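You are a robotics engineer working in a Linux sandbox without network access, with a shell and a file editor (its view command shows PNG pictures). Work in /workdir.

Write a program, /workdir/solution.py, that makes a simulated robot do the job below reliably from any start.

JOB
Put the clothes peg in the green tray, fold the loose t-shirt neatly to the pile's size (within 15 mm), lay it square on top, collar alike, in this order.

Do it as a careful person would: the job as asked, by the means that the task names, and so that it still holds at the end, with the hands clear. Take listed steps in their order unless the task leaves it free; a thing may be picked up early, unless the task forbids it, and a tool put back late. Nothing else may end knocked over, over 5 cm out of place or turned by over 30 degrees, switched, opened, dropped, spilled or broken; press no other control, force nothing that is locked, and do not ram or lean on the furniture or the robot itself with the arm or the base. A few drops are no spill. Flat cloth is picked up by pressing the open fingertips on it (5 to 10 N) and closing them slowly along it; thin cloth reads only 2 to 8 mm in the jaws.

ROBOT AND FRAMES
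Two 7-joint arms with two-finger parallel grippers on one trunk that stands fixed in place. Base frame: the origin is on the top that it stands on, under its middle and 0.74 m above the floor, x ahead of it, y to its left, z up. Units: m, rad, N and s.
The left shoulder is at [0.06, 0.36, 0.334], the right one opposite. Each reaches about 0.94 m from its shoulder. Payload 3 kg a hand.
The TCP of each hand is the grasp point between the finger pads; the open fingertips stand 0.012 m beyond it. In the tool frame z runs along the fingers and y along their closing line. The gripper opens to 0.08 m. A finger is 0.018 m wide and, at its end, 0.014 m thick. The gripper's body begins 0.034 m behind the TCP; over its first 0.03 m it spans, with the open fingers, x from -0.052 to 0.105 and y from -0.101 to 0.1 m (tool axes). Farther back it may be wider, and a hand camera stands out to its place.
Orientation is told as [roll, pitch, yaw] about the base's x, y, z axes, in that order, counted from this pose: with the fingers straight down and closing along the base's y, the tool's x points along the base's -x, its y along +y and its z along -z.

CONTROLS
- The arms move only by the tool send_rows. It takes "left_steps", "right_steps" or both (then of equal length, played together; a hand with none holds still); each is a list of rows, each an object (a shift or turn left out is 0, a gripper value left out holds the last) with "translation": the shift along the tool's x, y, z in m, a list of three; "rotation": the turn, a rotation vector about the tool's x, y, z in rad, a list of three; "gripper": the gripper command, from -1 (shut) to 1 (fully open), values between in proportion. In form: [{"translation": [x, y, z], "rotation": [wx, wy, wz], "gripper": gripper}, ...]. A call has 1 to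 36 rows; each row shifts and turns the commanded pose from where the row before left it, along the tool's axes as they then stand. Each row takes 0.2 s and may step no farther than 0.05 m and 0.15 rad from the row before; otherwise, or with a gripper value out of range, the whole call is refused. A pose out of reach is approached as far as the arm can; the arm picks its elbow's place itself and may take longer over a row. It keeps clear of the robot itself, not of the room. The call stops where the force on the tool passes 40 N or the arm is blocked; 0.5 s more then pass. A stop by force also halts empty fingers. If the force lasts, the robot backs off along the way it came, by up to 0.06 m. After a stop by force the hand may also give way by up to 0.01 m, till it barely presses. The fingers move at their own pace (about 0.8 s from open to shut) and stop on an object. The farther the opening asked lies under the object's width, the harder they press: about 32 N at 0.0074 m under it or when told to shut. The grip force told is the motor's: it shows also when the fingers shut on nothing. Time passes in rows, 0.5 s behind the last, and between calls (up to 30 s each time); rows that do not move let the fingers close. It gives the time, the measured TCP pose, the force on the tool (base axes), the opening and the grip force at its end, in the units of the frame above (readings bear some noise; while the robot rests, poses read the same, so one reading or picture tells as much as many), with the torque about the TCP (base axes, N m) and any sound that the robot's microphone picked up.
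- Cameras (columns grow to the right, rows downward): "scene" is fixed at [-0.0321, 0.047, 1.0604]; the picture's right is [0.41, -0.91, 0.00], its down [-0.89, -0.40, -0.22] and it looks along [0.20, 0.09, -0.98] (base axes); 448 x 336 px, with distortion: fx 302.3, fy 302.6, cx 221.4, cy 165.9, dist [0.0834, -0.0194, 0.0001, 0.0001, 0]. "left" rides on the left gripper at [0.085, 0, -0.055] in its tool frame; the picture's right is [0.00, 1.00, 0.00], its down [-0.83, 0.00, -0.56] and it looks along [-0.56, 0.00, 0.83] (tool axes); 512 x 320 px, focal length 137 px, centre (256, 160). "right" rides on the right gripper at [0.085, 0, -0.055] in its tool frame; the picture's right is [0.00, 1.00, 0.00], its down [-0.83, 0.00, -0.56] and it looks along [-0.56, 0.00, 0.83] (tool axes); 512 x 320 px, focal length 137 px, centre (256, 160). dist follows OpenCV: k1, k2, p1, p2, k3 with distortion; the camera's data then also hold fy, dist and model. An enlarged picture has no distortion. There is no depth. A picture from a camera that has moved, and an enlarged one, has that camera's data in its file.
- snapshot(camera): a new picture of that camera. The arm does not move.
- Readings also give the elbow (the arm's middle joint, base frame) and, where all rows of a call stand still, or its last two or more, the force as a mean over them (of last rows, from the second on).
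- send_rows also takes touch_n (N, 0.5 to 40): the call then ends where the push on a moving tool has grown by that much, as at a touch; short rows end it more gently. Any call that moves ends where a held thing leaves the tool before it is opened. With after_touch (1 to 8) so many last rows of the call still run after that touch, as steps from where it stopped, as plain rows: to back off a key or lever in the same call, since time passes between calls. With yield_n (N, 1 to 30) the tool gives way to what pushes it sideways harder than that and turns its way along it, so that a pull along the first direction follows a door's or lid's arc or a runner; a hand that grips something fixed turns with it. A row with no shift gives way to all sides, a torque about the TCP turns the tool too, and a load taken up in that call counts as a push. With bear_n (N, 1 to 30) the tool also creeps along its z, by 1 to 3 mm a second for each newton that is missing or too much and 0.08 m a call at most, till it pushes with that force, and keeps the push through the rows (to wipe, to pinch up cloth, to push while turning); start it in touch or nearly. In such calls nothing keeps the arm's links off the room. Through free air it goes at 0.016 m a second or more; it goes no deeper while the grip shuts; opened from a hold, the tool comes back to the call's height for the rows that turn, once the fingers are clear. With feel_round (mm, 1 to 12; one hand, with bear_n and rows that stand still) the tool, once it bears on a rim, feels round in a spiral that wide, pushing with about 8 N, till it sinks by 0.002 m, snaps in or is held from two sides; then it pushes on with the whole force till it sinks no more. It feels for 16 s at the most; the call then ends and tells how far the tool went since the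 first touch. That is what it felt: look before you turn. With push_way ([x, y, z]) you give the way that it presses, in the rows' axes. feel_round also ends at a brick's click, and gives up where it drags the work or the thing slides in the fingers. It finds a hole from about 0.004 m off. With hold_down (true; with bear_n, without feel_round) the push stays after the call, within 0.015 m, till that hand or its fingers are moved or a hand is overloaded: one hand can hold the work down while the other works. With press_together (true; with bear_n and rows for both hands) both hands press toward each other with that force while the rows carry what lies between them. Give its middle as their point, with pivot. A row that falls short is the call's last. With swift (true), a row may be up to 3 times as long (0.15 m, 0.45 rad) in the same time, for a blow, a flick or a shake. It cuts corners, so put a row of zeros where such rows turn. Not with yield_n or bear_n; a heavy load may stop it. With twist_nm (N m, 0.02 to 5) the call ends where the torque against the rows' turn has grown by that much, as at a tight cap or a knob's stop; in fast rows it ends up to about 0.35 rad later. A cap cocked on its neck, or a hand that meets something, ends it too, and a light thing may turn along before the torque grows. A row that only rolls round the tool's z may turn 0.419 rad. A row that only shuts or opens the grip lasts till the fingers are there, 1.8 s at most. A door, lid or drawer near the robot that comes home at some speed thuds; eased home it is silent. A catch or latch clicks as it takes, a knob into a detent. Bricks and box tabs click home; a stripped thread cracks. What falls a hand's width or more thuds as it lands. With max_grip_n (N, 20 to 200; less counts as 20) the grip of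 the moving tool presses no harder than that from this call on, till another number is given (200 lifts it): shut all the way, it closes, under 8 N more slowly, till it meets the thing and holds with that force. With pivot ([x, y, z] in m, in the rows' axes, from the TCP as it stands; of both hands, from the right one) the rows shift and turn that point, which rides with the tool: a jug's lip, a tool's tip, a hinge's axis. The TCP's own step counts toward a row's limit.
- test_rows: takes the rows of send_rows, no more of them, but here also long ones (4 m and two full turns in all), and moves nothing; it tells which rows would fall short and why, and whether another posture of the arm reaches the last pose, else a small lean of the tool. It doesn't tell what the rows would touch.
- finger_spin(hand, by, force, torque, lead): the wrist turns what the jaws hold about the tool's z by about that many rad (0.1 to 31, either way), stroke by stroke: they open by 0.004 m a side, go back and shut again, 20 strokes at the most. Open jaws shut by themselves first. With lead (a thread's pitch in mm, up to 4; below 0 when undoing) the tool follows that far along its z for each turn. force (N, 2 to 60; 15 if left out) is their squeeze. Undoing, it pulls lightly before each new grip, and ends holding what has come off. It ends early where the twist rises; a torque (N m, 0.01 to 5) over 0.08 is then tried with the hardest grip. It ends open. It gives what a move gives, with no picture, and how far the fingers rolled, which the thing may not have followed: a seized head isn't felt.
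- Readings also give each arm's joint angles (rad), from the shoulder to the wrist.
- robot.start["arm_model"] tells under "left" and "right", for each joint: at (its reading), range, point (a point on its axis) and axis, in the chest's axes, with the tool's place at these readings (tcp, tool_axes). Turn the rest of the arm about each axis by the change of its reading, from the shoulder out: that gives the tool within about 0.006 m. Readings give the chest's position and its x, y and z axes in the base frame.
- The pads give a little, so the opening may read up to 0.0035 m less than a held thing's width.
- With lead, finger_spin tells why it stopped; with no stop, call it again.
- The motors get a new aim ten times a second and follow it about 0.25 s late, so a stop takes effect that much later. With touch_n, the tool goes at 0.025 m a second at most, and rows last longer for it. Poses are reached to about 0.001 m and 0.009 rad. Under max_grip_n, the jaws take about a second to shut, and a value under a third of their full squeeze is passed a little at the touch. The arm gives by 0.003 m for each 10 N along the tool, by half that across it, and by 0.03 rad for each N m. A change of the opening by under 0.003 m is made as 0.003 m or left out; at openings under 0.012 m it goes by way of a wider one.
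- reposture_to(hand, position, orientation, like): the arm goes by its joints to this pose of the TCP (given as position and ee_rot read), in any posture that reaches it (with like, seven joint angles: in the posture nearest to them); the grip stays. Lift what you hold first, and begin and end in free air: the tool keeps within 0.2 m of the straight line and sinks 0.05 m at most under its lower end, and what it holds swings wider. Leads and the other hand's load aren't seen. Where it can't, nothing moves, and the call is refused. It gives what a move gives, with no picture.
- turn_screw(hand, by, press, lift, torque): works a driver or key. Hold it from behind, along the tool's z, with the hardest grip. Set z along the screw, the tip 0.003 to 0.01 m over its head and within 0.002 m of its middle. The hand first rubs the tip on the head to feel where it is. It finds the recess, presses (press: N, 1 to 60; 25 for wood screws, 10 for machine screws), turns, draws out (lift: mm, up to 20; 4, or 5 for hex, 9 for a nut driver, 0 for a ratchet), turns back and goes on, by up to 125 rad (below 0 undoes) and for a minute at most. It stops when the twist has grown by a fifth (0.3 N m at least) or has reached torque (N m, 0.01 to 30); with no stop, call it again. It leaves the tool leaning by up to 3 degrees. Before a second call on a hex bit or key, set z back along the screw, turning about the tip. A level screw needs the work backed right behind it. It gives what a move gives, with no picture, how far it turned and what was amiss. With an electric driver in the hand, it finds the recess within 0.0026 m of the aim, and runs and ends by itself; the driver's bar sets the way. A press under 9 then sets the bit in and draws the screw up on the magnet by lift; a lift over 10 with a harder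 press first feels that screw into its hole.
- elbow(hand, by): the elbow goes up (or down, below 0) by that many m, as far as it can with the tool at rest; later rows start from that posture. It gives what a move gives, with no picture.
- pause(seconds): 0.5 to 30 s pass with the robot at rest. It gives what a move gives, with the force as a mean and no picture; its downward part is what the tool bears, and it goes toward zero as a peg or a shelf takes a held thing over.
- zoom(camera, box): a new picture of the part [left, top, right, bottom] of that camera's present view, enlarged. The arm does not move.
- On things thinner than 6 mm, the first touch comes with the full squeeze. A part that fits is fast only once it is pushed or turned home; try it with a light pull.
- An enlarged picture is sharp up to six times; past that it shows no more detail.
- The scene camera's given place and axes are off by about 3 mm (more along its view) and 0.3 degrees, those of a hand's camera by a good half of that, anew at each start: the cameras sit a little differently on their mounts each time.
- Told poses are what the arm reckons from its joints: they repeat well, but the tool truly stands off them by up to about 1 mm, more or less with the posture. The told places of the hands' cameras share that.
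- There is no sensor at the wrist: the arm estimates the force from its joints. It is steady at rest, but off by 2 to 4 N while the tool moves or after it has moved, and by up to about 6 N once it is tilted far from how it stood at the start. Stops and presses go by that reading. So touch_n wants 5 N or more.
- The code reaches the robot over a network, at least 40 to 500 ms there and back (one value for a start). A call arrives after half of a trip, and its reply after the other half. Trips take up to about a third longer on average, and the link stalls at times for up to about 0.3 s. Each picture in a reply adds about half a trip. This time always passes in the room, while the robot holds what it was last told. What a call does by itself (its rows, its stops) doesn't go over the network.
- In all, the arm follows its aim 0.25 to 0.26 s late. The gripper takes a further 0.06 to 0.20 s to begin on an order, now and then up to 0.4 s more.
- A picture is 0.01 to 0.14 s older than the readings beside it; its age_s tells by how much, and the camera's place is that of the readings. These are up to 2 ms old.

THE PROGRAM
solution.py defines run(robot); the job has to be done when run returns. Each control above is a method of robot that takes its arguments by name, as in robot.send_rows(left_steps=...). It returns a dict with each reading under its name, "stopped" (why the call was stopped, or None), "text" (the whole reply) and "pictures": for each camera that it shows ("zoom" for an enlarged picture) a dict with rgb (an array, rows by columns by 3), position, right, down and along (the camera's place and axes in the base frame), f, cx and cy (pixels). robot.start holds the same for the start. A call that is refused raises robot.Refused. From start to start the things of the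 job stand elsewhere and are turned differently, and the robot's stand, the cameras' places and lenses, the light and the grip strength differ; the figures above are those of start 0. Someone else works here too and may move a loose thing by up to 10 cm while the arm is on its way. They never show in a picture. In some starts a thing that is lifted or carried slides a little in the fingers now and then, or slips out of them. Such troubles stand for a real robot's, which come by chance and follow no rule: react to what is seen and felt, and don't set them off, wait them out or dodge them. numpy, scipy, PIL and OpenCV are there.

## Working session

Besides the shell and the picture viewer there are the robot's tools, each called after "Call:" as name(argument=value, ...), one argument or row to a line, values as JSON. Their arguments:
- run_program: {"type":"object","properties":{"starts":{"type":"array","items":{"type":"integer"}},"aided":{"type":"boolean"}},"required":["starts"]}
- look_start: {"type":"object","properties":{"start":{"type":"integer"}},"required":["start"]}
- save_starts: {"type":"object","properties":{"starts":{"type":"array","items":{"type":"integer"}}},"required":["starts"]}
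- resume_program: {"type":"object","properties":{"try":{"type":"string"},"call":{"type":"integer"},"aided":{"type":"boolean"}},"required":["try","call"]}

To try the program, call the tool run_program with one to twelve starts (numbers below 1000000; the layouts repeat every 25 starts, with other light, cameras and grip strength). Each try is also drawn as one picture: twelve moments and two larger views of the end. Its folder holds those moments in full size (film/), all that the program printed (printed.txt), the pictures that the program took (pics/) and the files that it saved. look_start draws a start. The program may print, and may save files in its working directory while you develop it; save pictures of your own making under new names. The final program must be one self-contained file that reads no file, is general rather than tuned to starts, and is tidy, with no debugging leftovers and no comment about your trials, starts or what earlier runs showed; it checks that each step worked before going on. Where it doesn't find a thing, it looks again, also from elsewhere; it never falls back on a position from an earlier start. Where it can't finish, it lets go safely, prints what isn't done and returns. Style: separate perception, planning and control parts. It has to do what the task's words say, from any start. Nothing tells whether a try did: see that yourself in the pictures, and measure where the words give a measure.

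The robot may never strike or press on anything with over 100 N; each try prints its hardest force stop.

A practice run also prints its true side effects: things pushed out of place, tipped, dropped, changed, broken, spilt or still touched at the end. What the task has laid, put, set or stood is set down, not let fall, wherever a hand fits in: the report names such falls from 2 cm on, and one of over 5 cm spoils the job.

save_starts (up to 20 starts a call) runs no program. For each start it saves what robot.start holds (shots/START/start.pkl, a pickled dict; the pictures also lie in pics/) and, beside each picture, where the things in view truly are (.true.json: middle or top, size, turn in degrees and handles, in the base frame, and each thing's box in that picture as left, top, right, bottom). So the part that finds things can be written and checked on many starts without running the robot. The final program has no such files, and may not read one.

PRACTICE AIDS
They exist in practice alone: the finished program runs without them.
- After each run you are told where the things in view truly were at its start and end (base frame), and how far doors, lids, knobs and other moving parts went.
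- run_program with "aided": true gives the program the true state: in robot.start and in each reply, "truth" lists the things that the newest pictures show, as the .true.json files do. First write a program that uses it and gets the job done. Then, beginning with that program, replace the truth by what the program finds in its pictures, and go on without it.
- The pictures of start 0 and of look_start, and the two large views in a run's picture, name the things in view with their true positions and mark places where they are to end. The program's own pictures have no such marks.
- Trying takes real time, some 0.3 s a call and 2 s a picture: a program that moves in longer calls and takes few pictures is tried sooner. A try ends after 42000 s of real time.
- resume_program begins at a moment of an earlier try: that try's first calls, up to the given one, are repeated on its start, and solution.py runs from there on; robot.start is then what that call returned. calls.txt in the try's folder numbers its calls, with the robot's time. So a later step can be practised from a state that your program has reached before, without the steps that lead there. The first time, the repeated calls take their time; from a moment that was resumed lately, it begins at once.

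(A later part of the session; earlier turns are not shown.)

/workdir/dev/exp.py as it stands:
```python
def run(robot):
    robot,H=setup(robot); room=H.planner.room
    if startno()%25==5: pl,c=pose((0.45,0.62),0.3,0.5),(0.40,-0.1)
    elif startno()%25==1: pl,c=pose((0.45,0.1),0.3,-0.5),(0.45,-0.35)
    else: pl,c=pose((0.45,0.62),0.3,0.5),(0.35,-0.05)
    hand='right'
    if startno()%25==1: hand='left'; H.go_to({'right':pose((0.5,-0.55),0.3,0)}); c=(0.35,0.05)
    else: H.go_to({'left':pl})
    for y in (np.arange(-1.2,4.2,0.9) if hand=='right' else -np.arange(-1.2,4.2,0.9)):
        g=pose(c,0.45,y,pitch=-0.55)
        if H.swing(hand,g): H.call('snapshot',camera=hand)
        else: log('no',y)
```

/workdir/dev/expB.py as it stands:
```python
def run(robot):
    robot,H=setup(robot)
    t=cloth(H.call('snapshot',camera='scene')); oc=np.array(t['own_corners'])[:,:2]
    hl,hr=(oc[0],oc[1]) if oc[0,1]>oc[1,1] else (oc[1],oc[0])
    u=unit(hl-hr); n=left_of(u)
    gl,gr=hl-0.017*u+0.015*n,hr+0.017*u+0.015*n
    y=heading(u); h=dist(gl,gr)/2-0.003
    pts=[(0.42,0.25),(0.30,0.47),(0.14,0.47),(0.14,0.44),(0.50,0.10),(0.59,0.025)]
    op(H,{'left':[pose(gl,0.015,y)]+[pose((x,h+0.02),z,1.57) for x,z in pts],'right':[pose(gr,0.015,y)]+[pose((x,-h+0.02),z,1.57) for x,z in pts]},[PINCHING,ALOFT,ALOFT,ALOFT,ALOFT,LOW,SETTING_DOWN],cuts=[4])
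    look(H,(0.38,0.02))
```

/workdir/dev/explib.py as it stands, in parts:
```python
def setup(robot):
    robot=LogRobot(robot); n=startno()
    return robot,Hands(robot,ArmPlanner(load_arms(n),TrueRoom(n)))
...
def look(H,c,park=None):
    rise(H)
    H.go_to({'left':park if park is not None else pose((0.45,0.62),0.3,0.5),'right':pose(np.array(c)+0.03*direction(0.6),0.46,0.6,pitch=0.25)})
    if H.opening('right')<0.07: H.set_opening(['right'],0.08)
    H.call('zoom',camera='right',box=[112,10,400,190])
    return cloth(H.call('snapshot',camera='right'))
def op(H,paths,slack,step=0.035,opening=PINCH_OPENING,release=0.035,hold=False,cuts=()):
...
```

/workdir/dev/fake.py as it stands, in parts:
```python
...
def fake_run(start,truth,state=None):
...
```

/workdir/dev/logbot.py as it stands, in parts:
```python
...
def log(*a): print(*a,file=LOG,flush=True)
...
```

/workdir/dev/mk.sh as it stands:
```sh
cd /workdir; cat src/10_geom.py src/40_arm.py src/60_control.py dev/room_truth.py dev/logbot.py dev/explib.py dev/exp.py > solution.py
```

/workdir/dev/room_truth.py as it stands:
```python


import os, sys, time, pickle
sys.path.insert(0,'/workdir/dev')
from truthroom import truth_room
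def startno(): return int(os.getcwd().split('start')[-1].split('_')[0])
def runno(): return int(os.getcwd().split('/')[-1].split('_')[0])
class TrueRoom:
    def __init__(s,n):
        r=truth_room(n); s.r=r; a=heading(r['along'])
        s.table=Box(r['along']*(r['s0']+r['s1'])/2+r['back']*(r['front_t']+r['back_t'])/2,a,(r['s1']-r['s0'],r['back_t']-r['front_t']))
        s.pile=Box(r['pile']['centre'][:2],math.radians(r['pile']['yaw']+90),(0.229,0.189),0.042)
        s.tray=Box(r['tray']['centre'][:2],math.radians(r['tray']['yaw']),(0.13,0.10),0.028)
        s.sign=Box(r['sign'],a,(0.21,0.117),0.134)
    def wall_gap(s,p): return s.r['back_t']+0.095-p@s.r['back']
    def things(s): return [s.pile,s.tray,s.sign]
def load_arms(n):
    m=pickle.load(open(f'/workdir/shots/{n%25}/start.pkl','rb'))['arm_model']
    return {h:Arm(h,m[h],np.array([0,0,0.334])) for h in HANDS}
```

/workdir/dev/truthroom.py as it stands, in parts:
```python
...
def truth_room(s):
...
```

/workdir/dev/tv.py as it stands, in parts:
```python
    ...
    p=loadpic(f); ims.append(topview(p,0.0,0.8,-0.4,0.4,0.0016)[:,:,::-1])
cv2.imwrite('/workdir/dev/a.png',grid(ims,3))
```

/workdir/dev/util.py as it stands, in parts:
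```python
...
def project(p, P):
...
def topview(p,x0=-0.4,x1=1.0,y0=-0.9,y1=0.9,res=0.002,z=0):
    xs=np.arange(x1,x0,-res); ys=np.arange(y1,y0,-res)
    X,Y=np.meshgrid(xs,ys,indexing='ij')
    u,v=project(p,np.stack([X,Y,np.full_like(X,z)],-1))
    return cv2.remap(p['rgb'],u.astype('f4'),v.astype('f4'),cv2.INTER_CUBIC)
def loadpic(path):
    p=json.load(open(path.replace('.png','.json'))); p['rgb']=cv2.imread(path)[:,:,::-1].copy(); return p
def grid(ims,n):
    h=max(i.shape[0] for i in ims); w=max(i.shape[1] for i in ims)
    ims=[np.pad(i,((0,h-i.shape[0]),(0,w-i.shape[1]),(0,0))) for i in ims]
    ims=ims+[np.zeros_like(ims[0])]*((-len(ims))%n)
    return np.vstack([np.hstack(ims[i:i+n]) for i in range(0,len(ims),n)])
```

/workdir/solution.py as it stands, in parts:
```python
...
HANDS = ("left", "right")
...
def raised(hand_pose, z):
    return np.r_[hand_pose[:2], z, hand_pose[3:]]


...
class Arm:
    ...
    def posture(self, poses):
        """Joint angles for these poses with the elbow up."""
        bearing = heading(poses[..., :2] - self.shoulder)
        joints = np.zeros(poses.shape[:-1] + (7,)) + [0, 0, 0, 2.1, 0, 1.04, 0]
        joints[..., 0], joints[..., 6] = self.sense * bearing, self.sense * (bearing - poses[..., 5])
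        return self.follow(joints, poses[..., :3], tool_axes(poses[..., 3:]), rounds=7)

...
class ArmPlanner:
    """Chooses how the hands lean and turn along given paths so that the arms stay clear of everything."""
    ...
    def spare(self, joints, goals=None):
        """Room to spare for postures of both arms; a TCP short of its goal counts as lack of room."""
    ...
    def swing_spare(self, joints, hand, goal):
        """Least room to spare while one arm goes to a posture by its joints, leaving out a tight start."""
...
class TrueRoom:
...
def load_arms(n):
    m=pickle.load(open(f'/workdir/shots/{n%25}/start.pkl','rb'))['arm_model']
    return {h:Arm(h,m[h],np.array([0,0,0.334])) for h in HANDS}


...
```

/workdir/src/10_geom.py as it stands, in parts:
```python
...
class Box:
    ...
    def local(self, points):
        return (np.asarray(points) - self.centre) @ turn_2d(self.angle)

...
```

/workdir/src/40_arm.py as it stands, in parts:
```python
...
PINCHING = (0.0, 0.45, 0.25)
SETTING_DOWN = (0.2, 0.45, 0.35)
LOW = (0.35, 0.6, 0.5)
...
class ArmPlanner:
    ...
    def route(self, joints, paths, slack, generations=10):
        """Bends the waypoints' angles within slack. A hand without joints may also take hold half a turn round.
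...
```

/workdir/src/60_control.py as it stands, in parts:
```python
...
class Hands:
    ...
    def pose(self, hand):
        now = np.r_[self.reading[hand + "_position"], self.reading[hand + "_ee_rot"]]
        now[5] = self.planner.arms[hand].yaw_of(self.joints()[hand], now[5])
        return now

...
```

```bash
cd /workdir; python - <<'E'
import sys,glob; sys.path.insert(0,'dev')
from util import *
ims=[]
for s in (0,1,5):
    for f in sorted(glob.glob(f'runs/013_start{s}/pics/*.png'))[3:]:
        p=loadpic(f); im=p['rgb'][:240,:,::-1].copy(); cv2.putText(im,'%d hd %.0f'%(s,np.degrees(np.arctan2(p['along'][1],p['along'][0]))),(5,230),0,0.6,(0,0,255),2); ims.append(im)
cv2.imwrite('dev/a.png',grid([ims[i+5*j] for i in range(5) for j in range(3)],3))
E
```

```text
(no output)
```

View /workdir/dev/a.png

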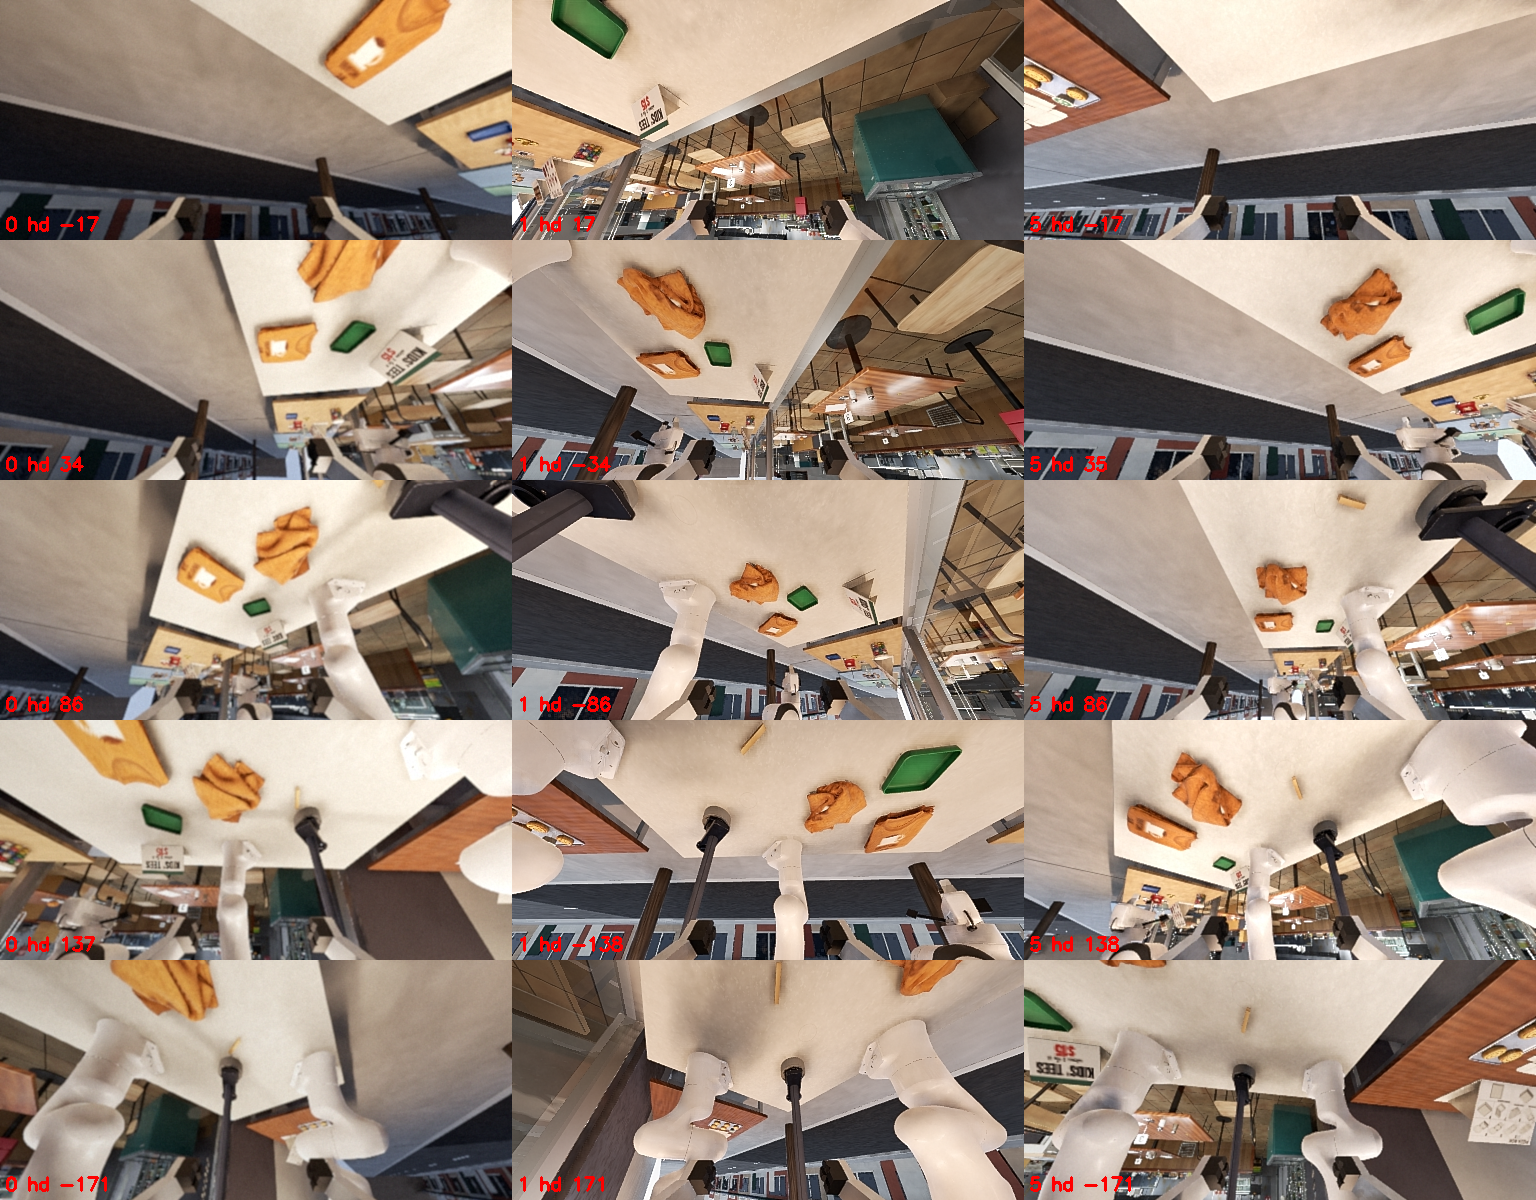

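```bash
cd /workdir; python - <<'E'
import sys,glob; sys.path.insert(0,'dev')
from util import *; from truthroom import *
ims=[]
for s,f in ((5,'013_right'),(0,'010_right'),(1,'013_left'),(1,'011_left')):
    p=loadpic(f'runs/013_start{s}/pics/{f}.png'); r=truth_room(s)
    im=cv2.resize(p['rgb'][:240,:,::-1],None,fx=1.7,fy=1.7,interpolation=cv2.INTER_CUBIC); im=(255*(im/255.)**0.7).astype('u1')
    def line(a,b,col):
        P=np.linspace(a,b,60); W=np.c_[np.outer(P[:,0],r['along'])+np.outer(P[:,1],r['back']),P[:,2]]
        for u,v in zip(*project(p,W)):
            if u>-1e3: cv2.circle(im,(int(u*1.7),int(v*1.7)),1,col,-1)
    line((r['s0'],r['front_t'],0),(r['s0'],r['back_t'],0),(0,0,255)); line((r['s0'],r['back_t'],0),(r['s1'],r['back_t'],0),(0,0,255))
    line((r['s0'],r['back_t']+0.095,-0.3),(r['s0'],r['back_t']+0.095,0.8),(0,255,0))
    line((r['s0']-0.1,r['back_t']-0.05,0),(r['s0']-0.1,r['back_t']-0.05,0.8),(255,0,0))
    ims.append(im[::-1,::-1].copy())
cv2.imwrite('dev/a.png',grid(ims,2))
E
```

```text
(no output)
```

View /workdir/dev/a.png

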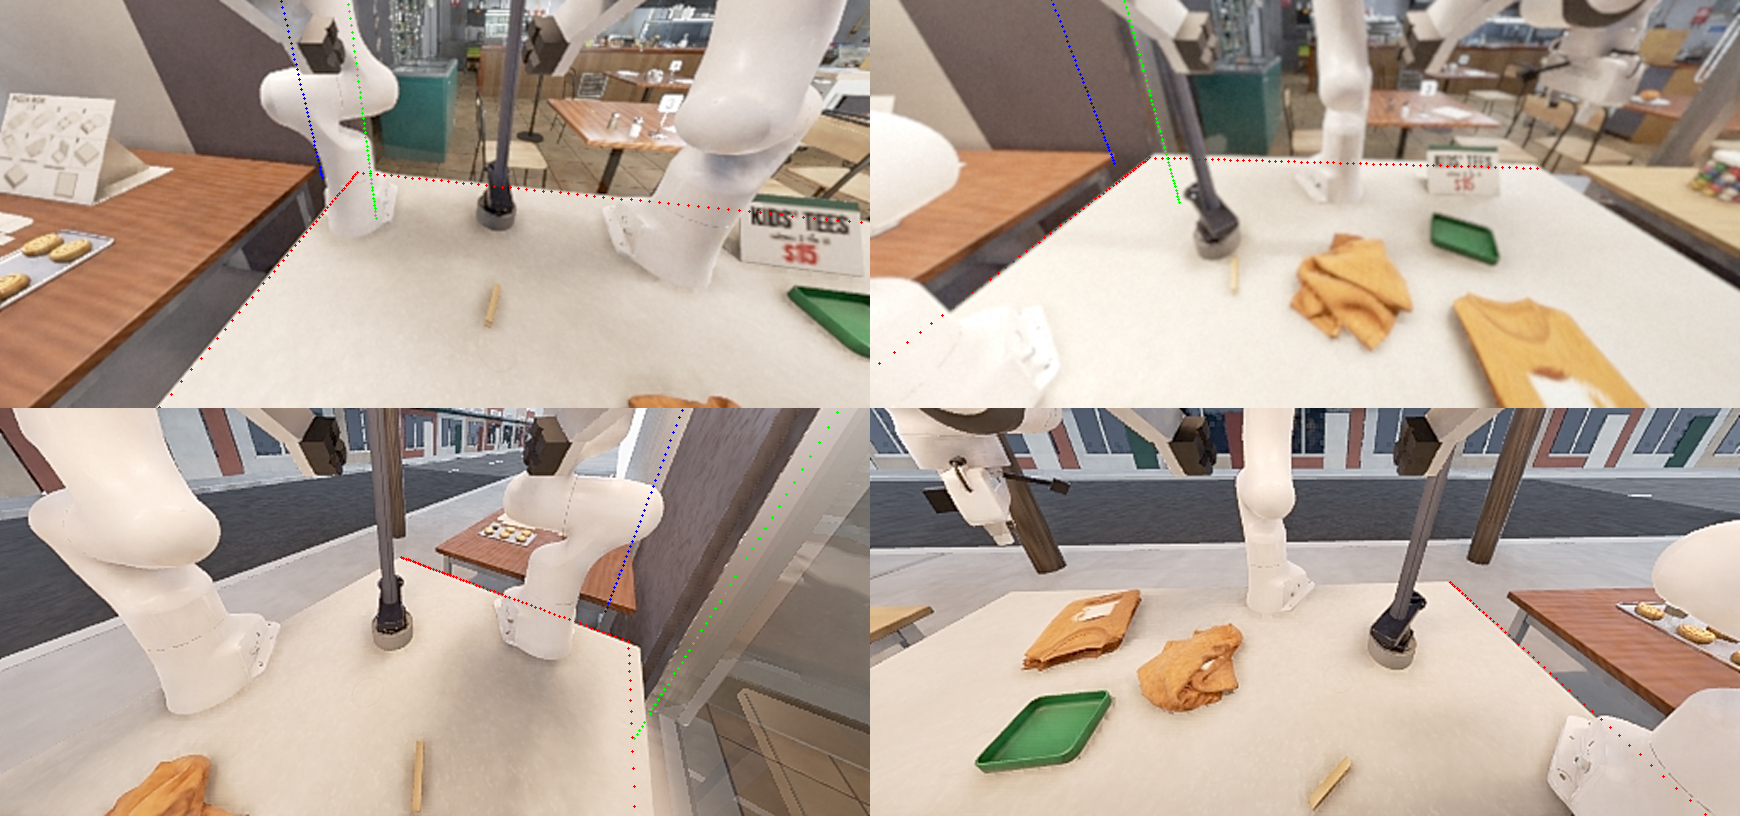

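```bash
cd /workdir; python - <<'E'
s=open('dev/room_truth.py').read()
s=s.replace("    def wall_gap(s,p): return s.r['back_t']+0.095-p@s.r['back']\n","""    def wall_gap(s,p):
        l=s.table.local(p); a=s.table.size[0]/2-0.03-np.abs(l[...,0]); b=s.table.size[1]/2-l[...,1]
        return np.minimum(b+0.095,np.hypot(np.maximum(a,0),np.maximum(b,0))+np.minimum(np.maximum(a,b),0))
""")
open('dev/room_truth.py','w').write(s)
E
cp dev/expB.py dev/exp.py; sh dev/mk.sh
cat > dev/fk55.py <<'E'
import sys; sys.path.insert(0,'dev')
from fake import *
fake_run(55,dict(own_corners=[[0.516, 0.162, 0.002], [0.483, -0.154, 0.004], [0.192, -0.18, 0.009], [0.209, 0.262, 0.004]],neck=[0,0,0]),dict(left=[-0.986, -0.354, 0.513, 2.485, 0.202, 0.976, -0.614],right=[-0.574, -0.642, 1.155, 2.016, 0.579, 1.456, -0.086]))
E
python dev/fk55.py | head -9; grep -A2 '^#7' /tmp/999_start55/log.txt
```

```text
#1 snapshot scene cpu 0.0 real 0.0s t=None stop=None
route spare 0.032
#2 reposture_to left cpu 0.6 real 0.0s t=None stop=None
#3 reposture_to right cpu 0.0 real 0.0s t=None stop=None
#4 send_rows 2 cpu 0.0 real 0.0s t=None stop=None
#5 send_rows 3 cpu 0.0 real 0.0s t=None stop=None
#6 send_rows 5 cpu 0.0 real 0.0s t=None stop=None
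held ['left', 'right']
#7 send_rows 21 cpu 0.0 real 0.0s t=None stop=None
#7 send_rows 21 cpu 0.0 real 0.0s t=None stop=None
    left p=[0.14   0.1588 0.47  ] rot=[-0.092  0.014 -1.851] F=[0, 0, 0] w=0.003 g=30 J=[ 0.853 -1.06   0.15   2.515  0.177  1.762 -0.902]
    right p=[ 0.14   -0.1188  0.47  ] rot=[-0.234 -0.038  1.701] F=[0, 0, 0] w=0.003 g=30 J=[ 1.354 -1.067  0.038  2.584 -0.176  1.514 -0.322]
```

Call:
resume_program(
  try="008_start55",
  call=17,
  aided=true,
)

```text
start 55: the program ran to its end; ended at 85 s after 18 calls; force stops 0; side effects: none; picture: runs/014_start55/film.png
truly, at the start (base frame, m): clothes peg middle [0.226, -0.018, 0.007], turned -17.0 degrees; green tray top [0.161, 0.589, 0.004], turned -179.0 degrees; orange t-shirt middle [0.403, 0.226, 0.022], its own corners (two of the hem, then the upper outer ends) [[0.438, 0.27, 0.003], [0.402, 0.219, 0.002], [0.346, 0.267, 0.001], [0.494, 0.143, 0.002]], the middle of its top edge [0.378, 0.174, 0.002], 22% lying open; folded orange t-shirt middle [0.473, 0.506, 0.031], turned 91.0 degrees; folded orange t-shirt middle [0.462, 0.514, 0.01], turned 88.0 degrees; green tray middle [0.161, 0.589, 0.014], turned 91.0 degrees
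truly, at the end (base frame, m): clothes peg middle [0.204, 0.007, 0.007], turned -9.0 degrees; green tray top [0.161, 0.589, 0.004], turned -179.0 degrees; orange t-shirt middle [0.39, 0.02, 0.005], its own corners (two of the hem, then the upper outer ends) [[0.602, 0.18, 0.004], [0.61, -0.136, 0.008], [0.322, -0.16, 0.004], [0.313, 0.171, 0.008]], the middle of its top edge [0.192, 0.018, 0.015], 92% lying open; folded orange t-shirt middle [0.473, 0.506, 0.031], turned 91.0 degrees; folded orange t-shirt middle [0.462, 0.514, 0.01], turned 88.0 degrees; green tray middle [0.161, 0.589, 0.014], turned 91.0 degrees
```

```bash
cd /workdir; cut -c1-250 runs/014_start55/log.txt | sed -n '18,60p'; ls runs/014_start55/pics/*.png
```

```text
    right p=[0.4698, -0.1354, 0.0155] rot=[0.007, -0.017, 1.382] F=[-2.0, 0.6, 1.5] w=0.0034 g=40.8 J=[0.471, 0.464, 0.026, 2.461, 0.028, 0.211, -0.915]
    cloth [[0.502, 0.168, 0.002], [0.468, -0.151, 0.006], [0.195, -0.185, 0.009], [0.221, 0.267, 0.004]] neck [0.277, 0.033, 0.017] open 0.73 top 0.034
held ['left', 'right']
#8 send_rows 21 cpu 0.0 real 38.1s t=68.7 stop=None
    left p=[0.1408, 0.1602, 0.4703] rot=[-0.089, 0.014, -1.85] F=[1.2, -0.9, -1.0] w=0.0036 g=27.9 J=[0.822, -1.068, 0.162, 2.515, 0.187, 1.768, -0.925]
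    right p=[0.1388, -0.1204, 0.4686] rot=[-0.234, -0.038, 1.7] F=[0.8, 0.5, -0.8] w=0.0032 g=41.4 J=[1.306, -1.077, 0.068, 2.592, -0.147, 1.51, -0.354]
    cloth [[0.147, 0.181, 0.457], [0.144, -0.135, 0.459], [0.113, -0.181, 0.134], [0.152, 0.183, 0.14]] neck [0.091, 0.027, 0.06] open 0.19 top 0.472
ok True
#9 snapshot scene cpu 0.0 real 1.9s t=None stop=None
#10 snapshot left cpu 0.0 real 2.5s t=None stop=None
#11 send_rows 24 cpu 0.1 real 45.7s t=74.9 stop=None
    left p=[0.5889, 0.1572, 0.0229] rot=[-0.035, 0.139, -1.512] F=[-1.4, 0.4, -0.4] w=0.0036 g=27.7 J=[0.489, 0.627, -0.103, 2.051, -0.091, 0.564, -1.026]
    right p=[0.5911, -0.1172, 0.026] rot=[0.0, -0.093, 1.541] F=[-1.0, -0.6, 0.1] w=0.0032 g=41.2 J=[0.464, 0.623, -0.031, 2.079, 0.255, 0.41, -1.335]
    cloth [[0.588, 0.18, 0.012], [0.591, -0.132, 0.015], [0.322, -0.16, 0.004], [0.313, 0.171, 0.008]] neck [0.192, 0.018, 0.015] open 0.91 top 0.03
ok True
#12 send_rows 1 cpu 0.0 real 9.7s t=76.2 stop=None
    left p=[0.589, 0.157, 0.0229] rot=[-0.035, 0.141, -1.51] F=[-1.0, 1.1, -0.3] w=0.0346 g=0.2 J=[0.49, 0.627, -0.105, 2.049, -0.091, 0.564, -1.026]
    right p=[0.5911, -0.1171, 0.0255] rot=[0.002, -0.096, 1.541] F=[-1.4, -1.0, -0.6] w=0.0353 g=0.1 J=[0.459, 0.625, -0.028, 2.077, 0.258, 0.41, -1.34]
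    cloth [[0.602, 0.18, 0.005], [0.606, -0.134, 0.014], [0.322, -0.16, 0.004], [0.313, 0.171, 0.008]] neck [0.192, 0.018, 0.015] open 0.92 top 0.029
#13 send_rows 3 cpu 0.0 real 6.8s t=77.5 stop=None
    left p=[0.5879, 0.157, 0.1404] rot=[-0.035, 0.139, -1.512] F=[0.5, 2.5, 0.3] w=0.0346 g=0.1 J=[0.487, 0.368, -0.098, 2.091, -0.106, 0.78, -1.035]
    right p=[0.5908, -0.1165, 0.1407] rot=[0.002, -0.094, 1.541] F=[-0.3, -0.7, 1.0] w=0.0353 g=0.0 J=[0.478, 0.367, -0.059, 2.124, 0.185, 0.62, -1.269]
    cloth [[0.602, 0.18, 0.004], [0.61, -0.136, 0.008], [0.322, -0.16, 0.004], [0.313, 0.171, 0.008]] neck [0.192, 0.018, 0.015] open 0.92 top 0.029
#14 reposture_to left cpu 0.0 real 2.3s t=80.1 stop=None
    left p=[0.4495, 0.6201, 0.3005] rot=[0.0, -0.003, 0.501] F=[0.4, 0.2, -0.4] w=0.0346 g=0.1 J=[-0.579, -0.199, -0.009, 2.382, -0.002, 0.956, -0.086]
#15 reposture_to right cpu 0.0 real 2.8s t=83.0 stop=None
    right p=[0.4043, 0.0371, 0.4604] rot=[0.0, 0.248, 0.597] F=[-0.6, -0.3, -0.3] w=0.0353 g=0.1 J=[0.792, 0.051, 0.042, 1.639, 0.056, 1.695, 0.237]
#16 send_rows 1 cpu 0.0 real 1.2s t=84.5 stop=None
    right p=[0.4046, 0.0368, 0.4601] rot=[0.0, 0.25, 0.597] F=[-0.7, -0.5, 0.0] w=0.0799 g=0.1 J=[0.791, 0.052, 0.042, 1.637, 0.056, 1.696, 0.236]
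    cloth [[0.602, 0.18, 0.004], [0.61, -0.136, 0.008], [0.322, -0.16, 0.004], [0.313, 0.171, 0.008]] neck [0.192, 0.018, 0.015] open 0.92 top 0.029
#17 zoom right cpu 0.0 real 0.5s t=None stop=None
#18 snapshot right cpu 0.0 real 0.6s t=None stop=None
runs/014_start55/pics/026_scene.png
runs/014_start55/pics/036_scene.png
runs/014_start55/pics/037_left.png
runs/014_start55/pics/046_zoom.png
runs/014_start55/pics/047_right.png
```

View /workdir/runs/014_start55/film.png

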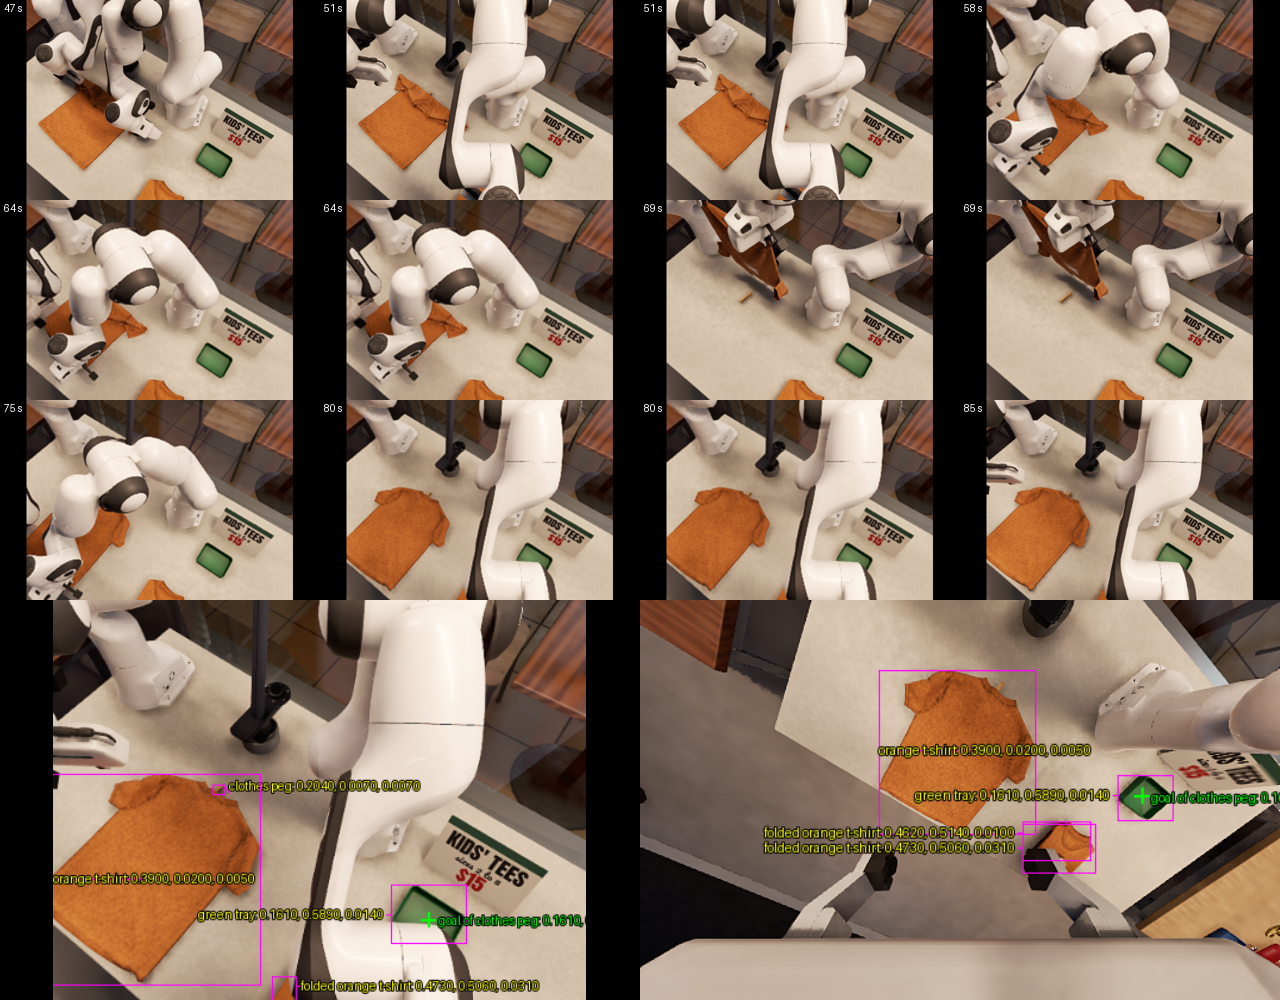

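```bash
cd /workdir; cat > dev/tv.py <<'E'
import sys; sys.path.insert(0,'/workdir/dev')
from util import *
cx,cy,half=map(float,sys.argv[1:4]); N=int(sys.argv[4]); ims=[]; res=2*half/N
for f in sys.argv[5:]:
    p=loadpic(f); im=topview(p,cx-half,cx+half,cy-half,cy+half,res,0.004)[:,:,::-1].copy()
    for g in np.arange(-1,1,0.05):
        r=int((cx+half-g)/res); c=int((cy+half-g)/res)
        if 0<r<N: cv2.line(im,(0,r),(8,r),(255,0,0),1); cv2.putText(im,'%.2f'%g,(10,r+4),0,0.35,(255,0,0),1)
        if 0<c<N: cv2.line(im,(c,0),(c,8),(255,0,0),1); cv2.putText(im,'%.2f'%g,(c-12,20),0,0.35,(255,0,0),1)
        for h in np.arange(-1,1,0.05): cv2.circle(im,(int((cy+half-h)/res),r),1,(255,0,0),-1)
    ims.append(im)
cv2.imwrite('/workdir/dev/a.png',grid(ims,min(len(ims),max(1,1600//N))))
E
python dev/tv.py 0.39 0.02 0.28 800 runs/014_start55/pics/046_zoom.png
```

```text
(no output)
```

View /workdir/dev/a.png

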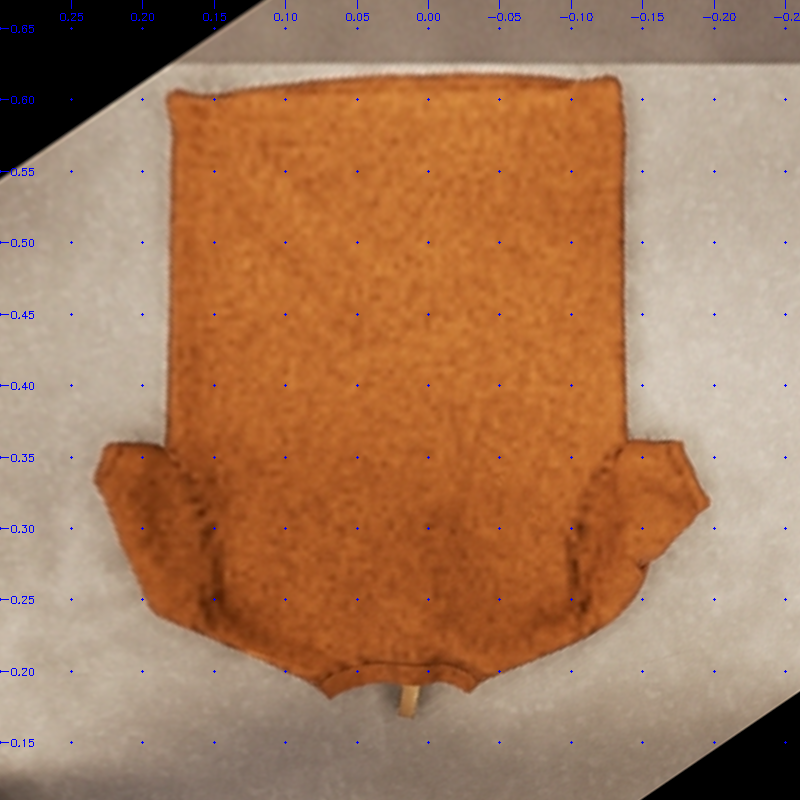

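```bash
cd /workdir; python - <<'E'
import sys,glob; sys.path.insert(0,'dev')
from util import *
a=cv2.imread('runs/014_start55/film/06_69s.png') if 0 else cv2.imread(sorted(glob.glob('runs/014_start55/film/*'))[6]); print(a.shape)
b=cv2.imread('runs/014_start55/pics/037_left.png'); c=cv2.imread('runs/014_start55/pics/036_scene.png')
p=loadpic('runs/008_start55/pics/026_zoom.png'); d=topview(p,0.1,0.6,-0.25,0.3,0.001)[:,:,::-1]
R=lambda x,k:cv2.resize(x,None,fx=k,fy=k,interpolation=cv2.INTER_CUBIC)
cv2.imwrite('dev/a.png',grid([R(c,1.5),R(b[60:220,150:360],3),d],3))
E
```

```text
(400, 640, 3)
```

View /workdir/dev/a.png

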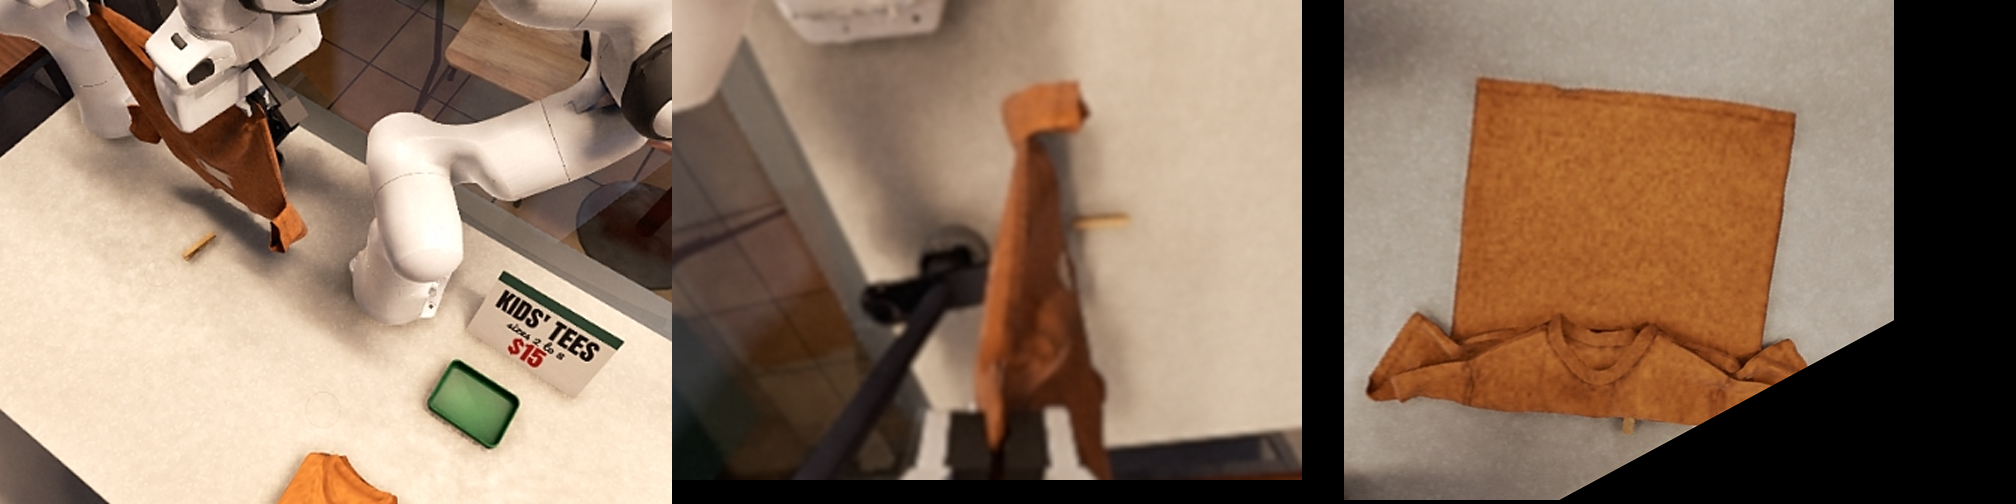

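```bash
cd /workdir; cat >> dev/explib.py <<'E'
def op2(H,a,b,slack,**k):
    o=[{'left':a,'right':b},{'left':b,'right':a}]; s=[H.planner.route({},p,slack)[1] for p in o]; log('assign',s)
    op(H,o[int(np.argmax(s))],slack,**k)
def fold_path(g,p0,n,yaw,k=0.0,zend=0.028,hs=0.85,zp=0.015):
    d=(np.array(g)-p0)@n; foot=g-d*n; e=d-k
    return [pose(g,zp,yaw),pose(foot+0.7*d*n,0.015+0.6*d*hs+0.005,yaw),pose(foot,0.022+d*hs,yaw),pose(foot-0.7*e*n,0.022+0.55*d*hs,yaw),pose(foot-e*n,zend,yaw)]
FOLD=[PINCHING,LOW,LOW,LOW,SETTING_DOWN]
E
cat > dev/exp.py <<'E'
def run(robot):
    robot,H=setup(robot); A=np.array
    n=A([0,1.]); p0=A([0,0.021+0.0945])
    op2(H,fold_path(A([0.58,0.169]),p0,n,0),fold_path(A([0.32,0.212]),p0,n,0),FOLD,opening=0.025,release=0.025,step=0.025)
    look(H,(0.38,0.02))
    n=A([0,-1.]); p0=A([0,0.021-0.0945])
    op2(H,fold_path(A([0.585,-0.125]),p0,n,1.57),fold_path(A([0.325,-0.172]),p0,n,1.57),FOLD,opening=0.025,release=0.025,step=0.025)
    look(H,(0.38,0.02))
E
sh dev/mk.sh; python dev/fk55.py | grep -v '^#'; tail -3 runs/014_start55/calls.txt
```

```text
assign [0.02550805894107755, 0.025407578579232704]
route spare 0.032

32 84.5 s send_rows
33 84.7 s zoom
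34 85.0 s snapshotTraceback (most recent call last):
  File "<string>", line 430, in op
  File "<string>", line 359, in go_to
Trouble: an arm found no free way

During handling of the above exception, another exception occurred:

Traceback (most recent call last):
  File "/workdir/dev/fake.py", line 27, in fake_run
    try: g['run'](R())
         ~~~~~~~~^^^^^
  File "<string>", line 452, in run
  File "<string>", line 444, in op2
  File "<string>", line 432, in op
  File "<string>", line 359, in go_to
Trouble: an arm found no free way
```

```bash
cd /workdir; cat > /tmp/c.py <<'E'
import os; os.chdir('/tmp/999_start55')
exec(open('/workdir/solution.py').read())
np.set_printoptions(precision=3,suppress=True,linewidth=160)
A=load_arms(5); P=ArmPlanner(A,TrueRoom(5)); a=np.array
n=a([0,1.]); p0=a([0,0.021+0.0945])
r,s=P.route({},dict(left=fold_path(a([0.58,0.169]),p0,n,0),right=fold_path(a([0.32,0.212]),p0,n,0)),FOLD); print(r,s)
Q={h:A[h].posture(raised(r[h][0],0.14)) for h in HANDS}; print(Q,P.spare(Q))
K={h:A[h].posture(p) for h,p in {'left':pose((0.45,0.62),0.3,0.5),'right':pose((0.45,-0.5),0.3,0.)}.items()}
for h in HANDS:
    print(h,P.swing_spare(K,h,Q[h]),P.swing_spare({**Q,h:K[h]},h,Q[h]))
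E
python /tmp/c.py
```

```text
{'left': array([[ 0.58 ,  0.169,  0.015,  0.   ,  0.127, -0.002],
       [ 0.58 ,  0.153,  0.047, -0.048,  0.133, -0.061],
       [ 0.58 ,  0.116,  0.067, -0.005,  0.117, -0.057],
       [ 0.58 ,  0.078,  0.047,  0.007,  0.16 , -0.012],
       [ 0.58 ,  0.062,  0.028, -0.01 ,  0.108,  0.033]]), 'right': array([[ 0.32 ,  0.212,  0.015,  0.   ,  0.132,  3.175],
       [ 0.32 ,  0.183,  0.069,  0.017,  0.195,  3.161],
       [ 0.32 ,  0.116,  0.104, -0.002,  0.167,  3.187],
       [ 0.32 ,  0.048,  0.067, -0.034,  0.203,  3.166],
       [ 0.32 ,  0.019,  0.028, -0.01 ,  0.139,  3.151]])} 0.02550805894107755
{'left': array([ 0.343,  0.349, -0.   ,  2.112,  0.059,  0.801,  0.297]), 'right': array([ 1.183,  0.469, -0.022,  1.961, -0.178,  0.663, -1.873])} [ 0.261  0.437  0.264  0.522  0.337  0.236  0.302  0.177  0.493  0.549  0.531  0.339  0.182  0.274  0.131  0.11   0.375  0.222  0.302  0.207  0.491  0.547
  0.308  0.309 -0.001]
left 0.04000000000000001 -0.0011929598949532716
right 0.03999999999999995 -0.04512019831212529
```

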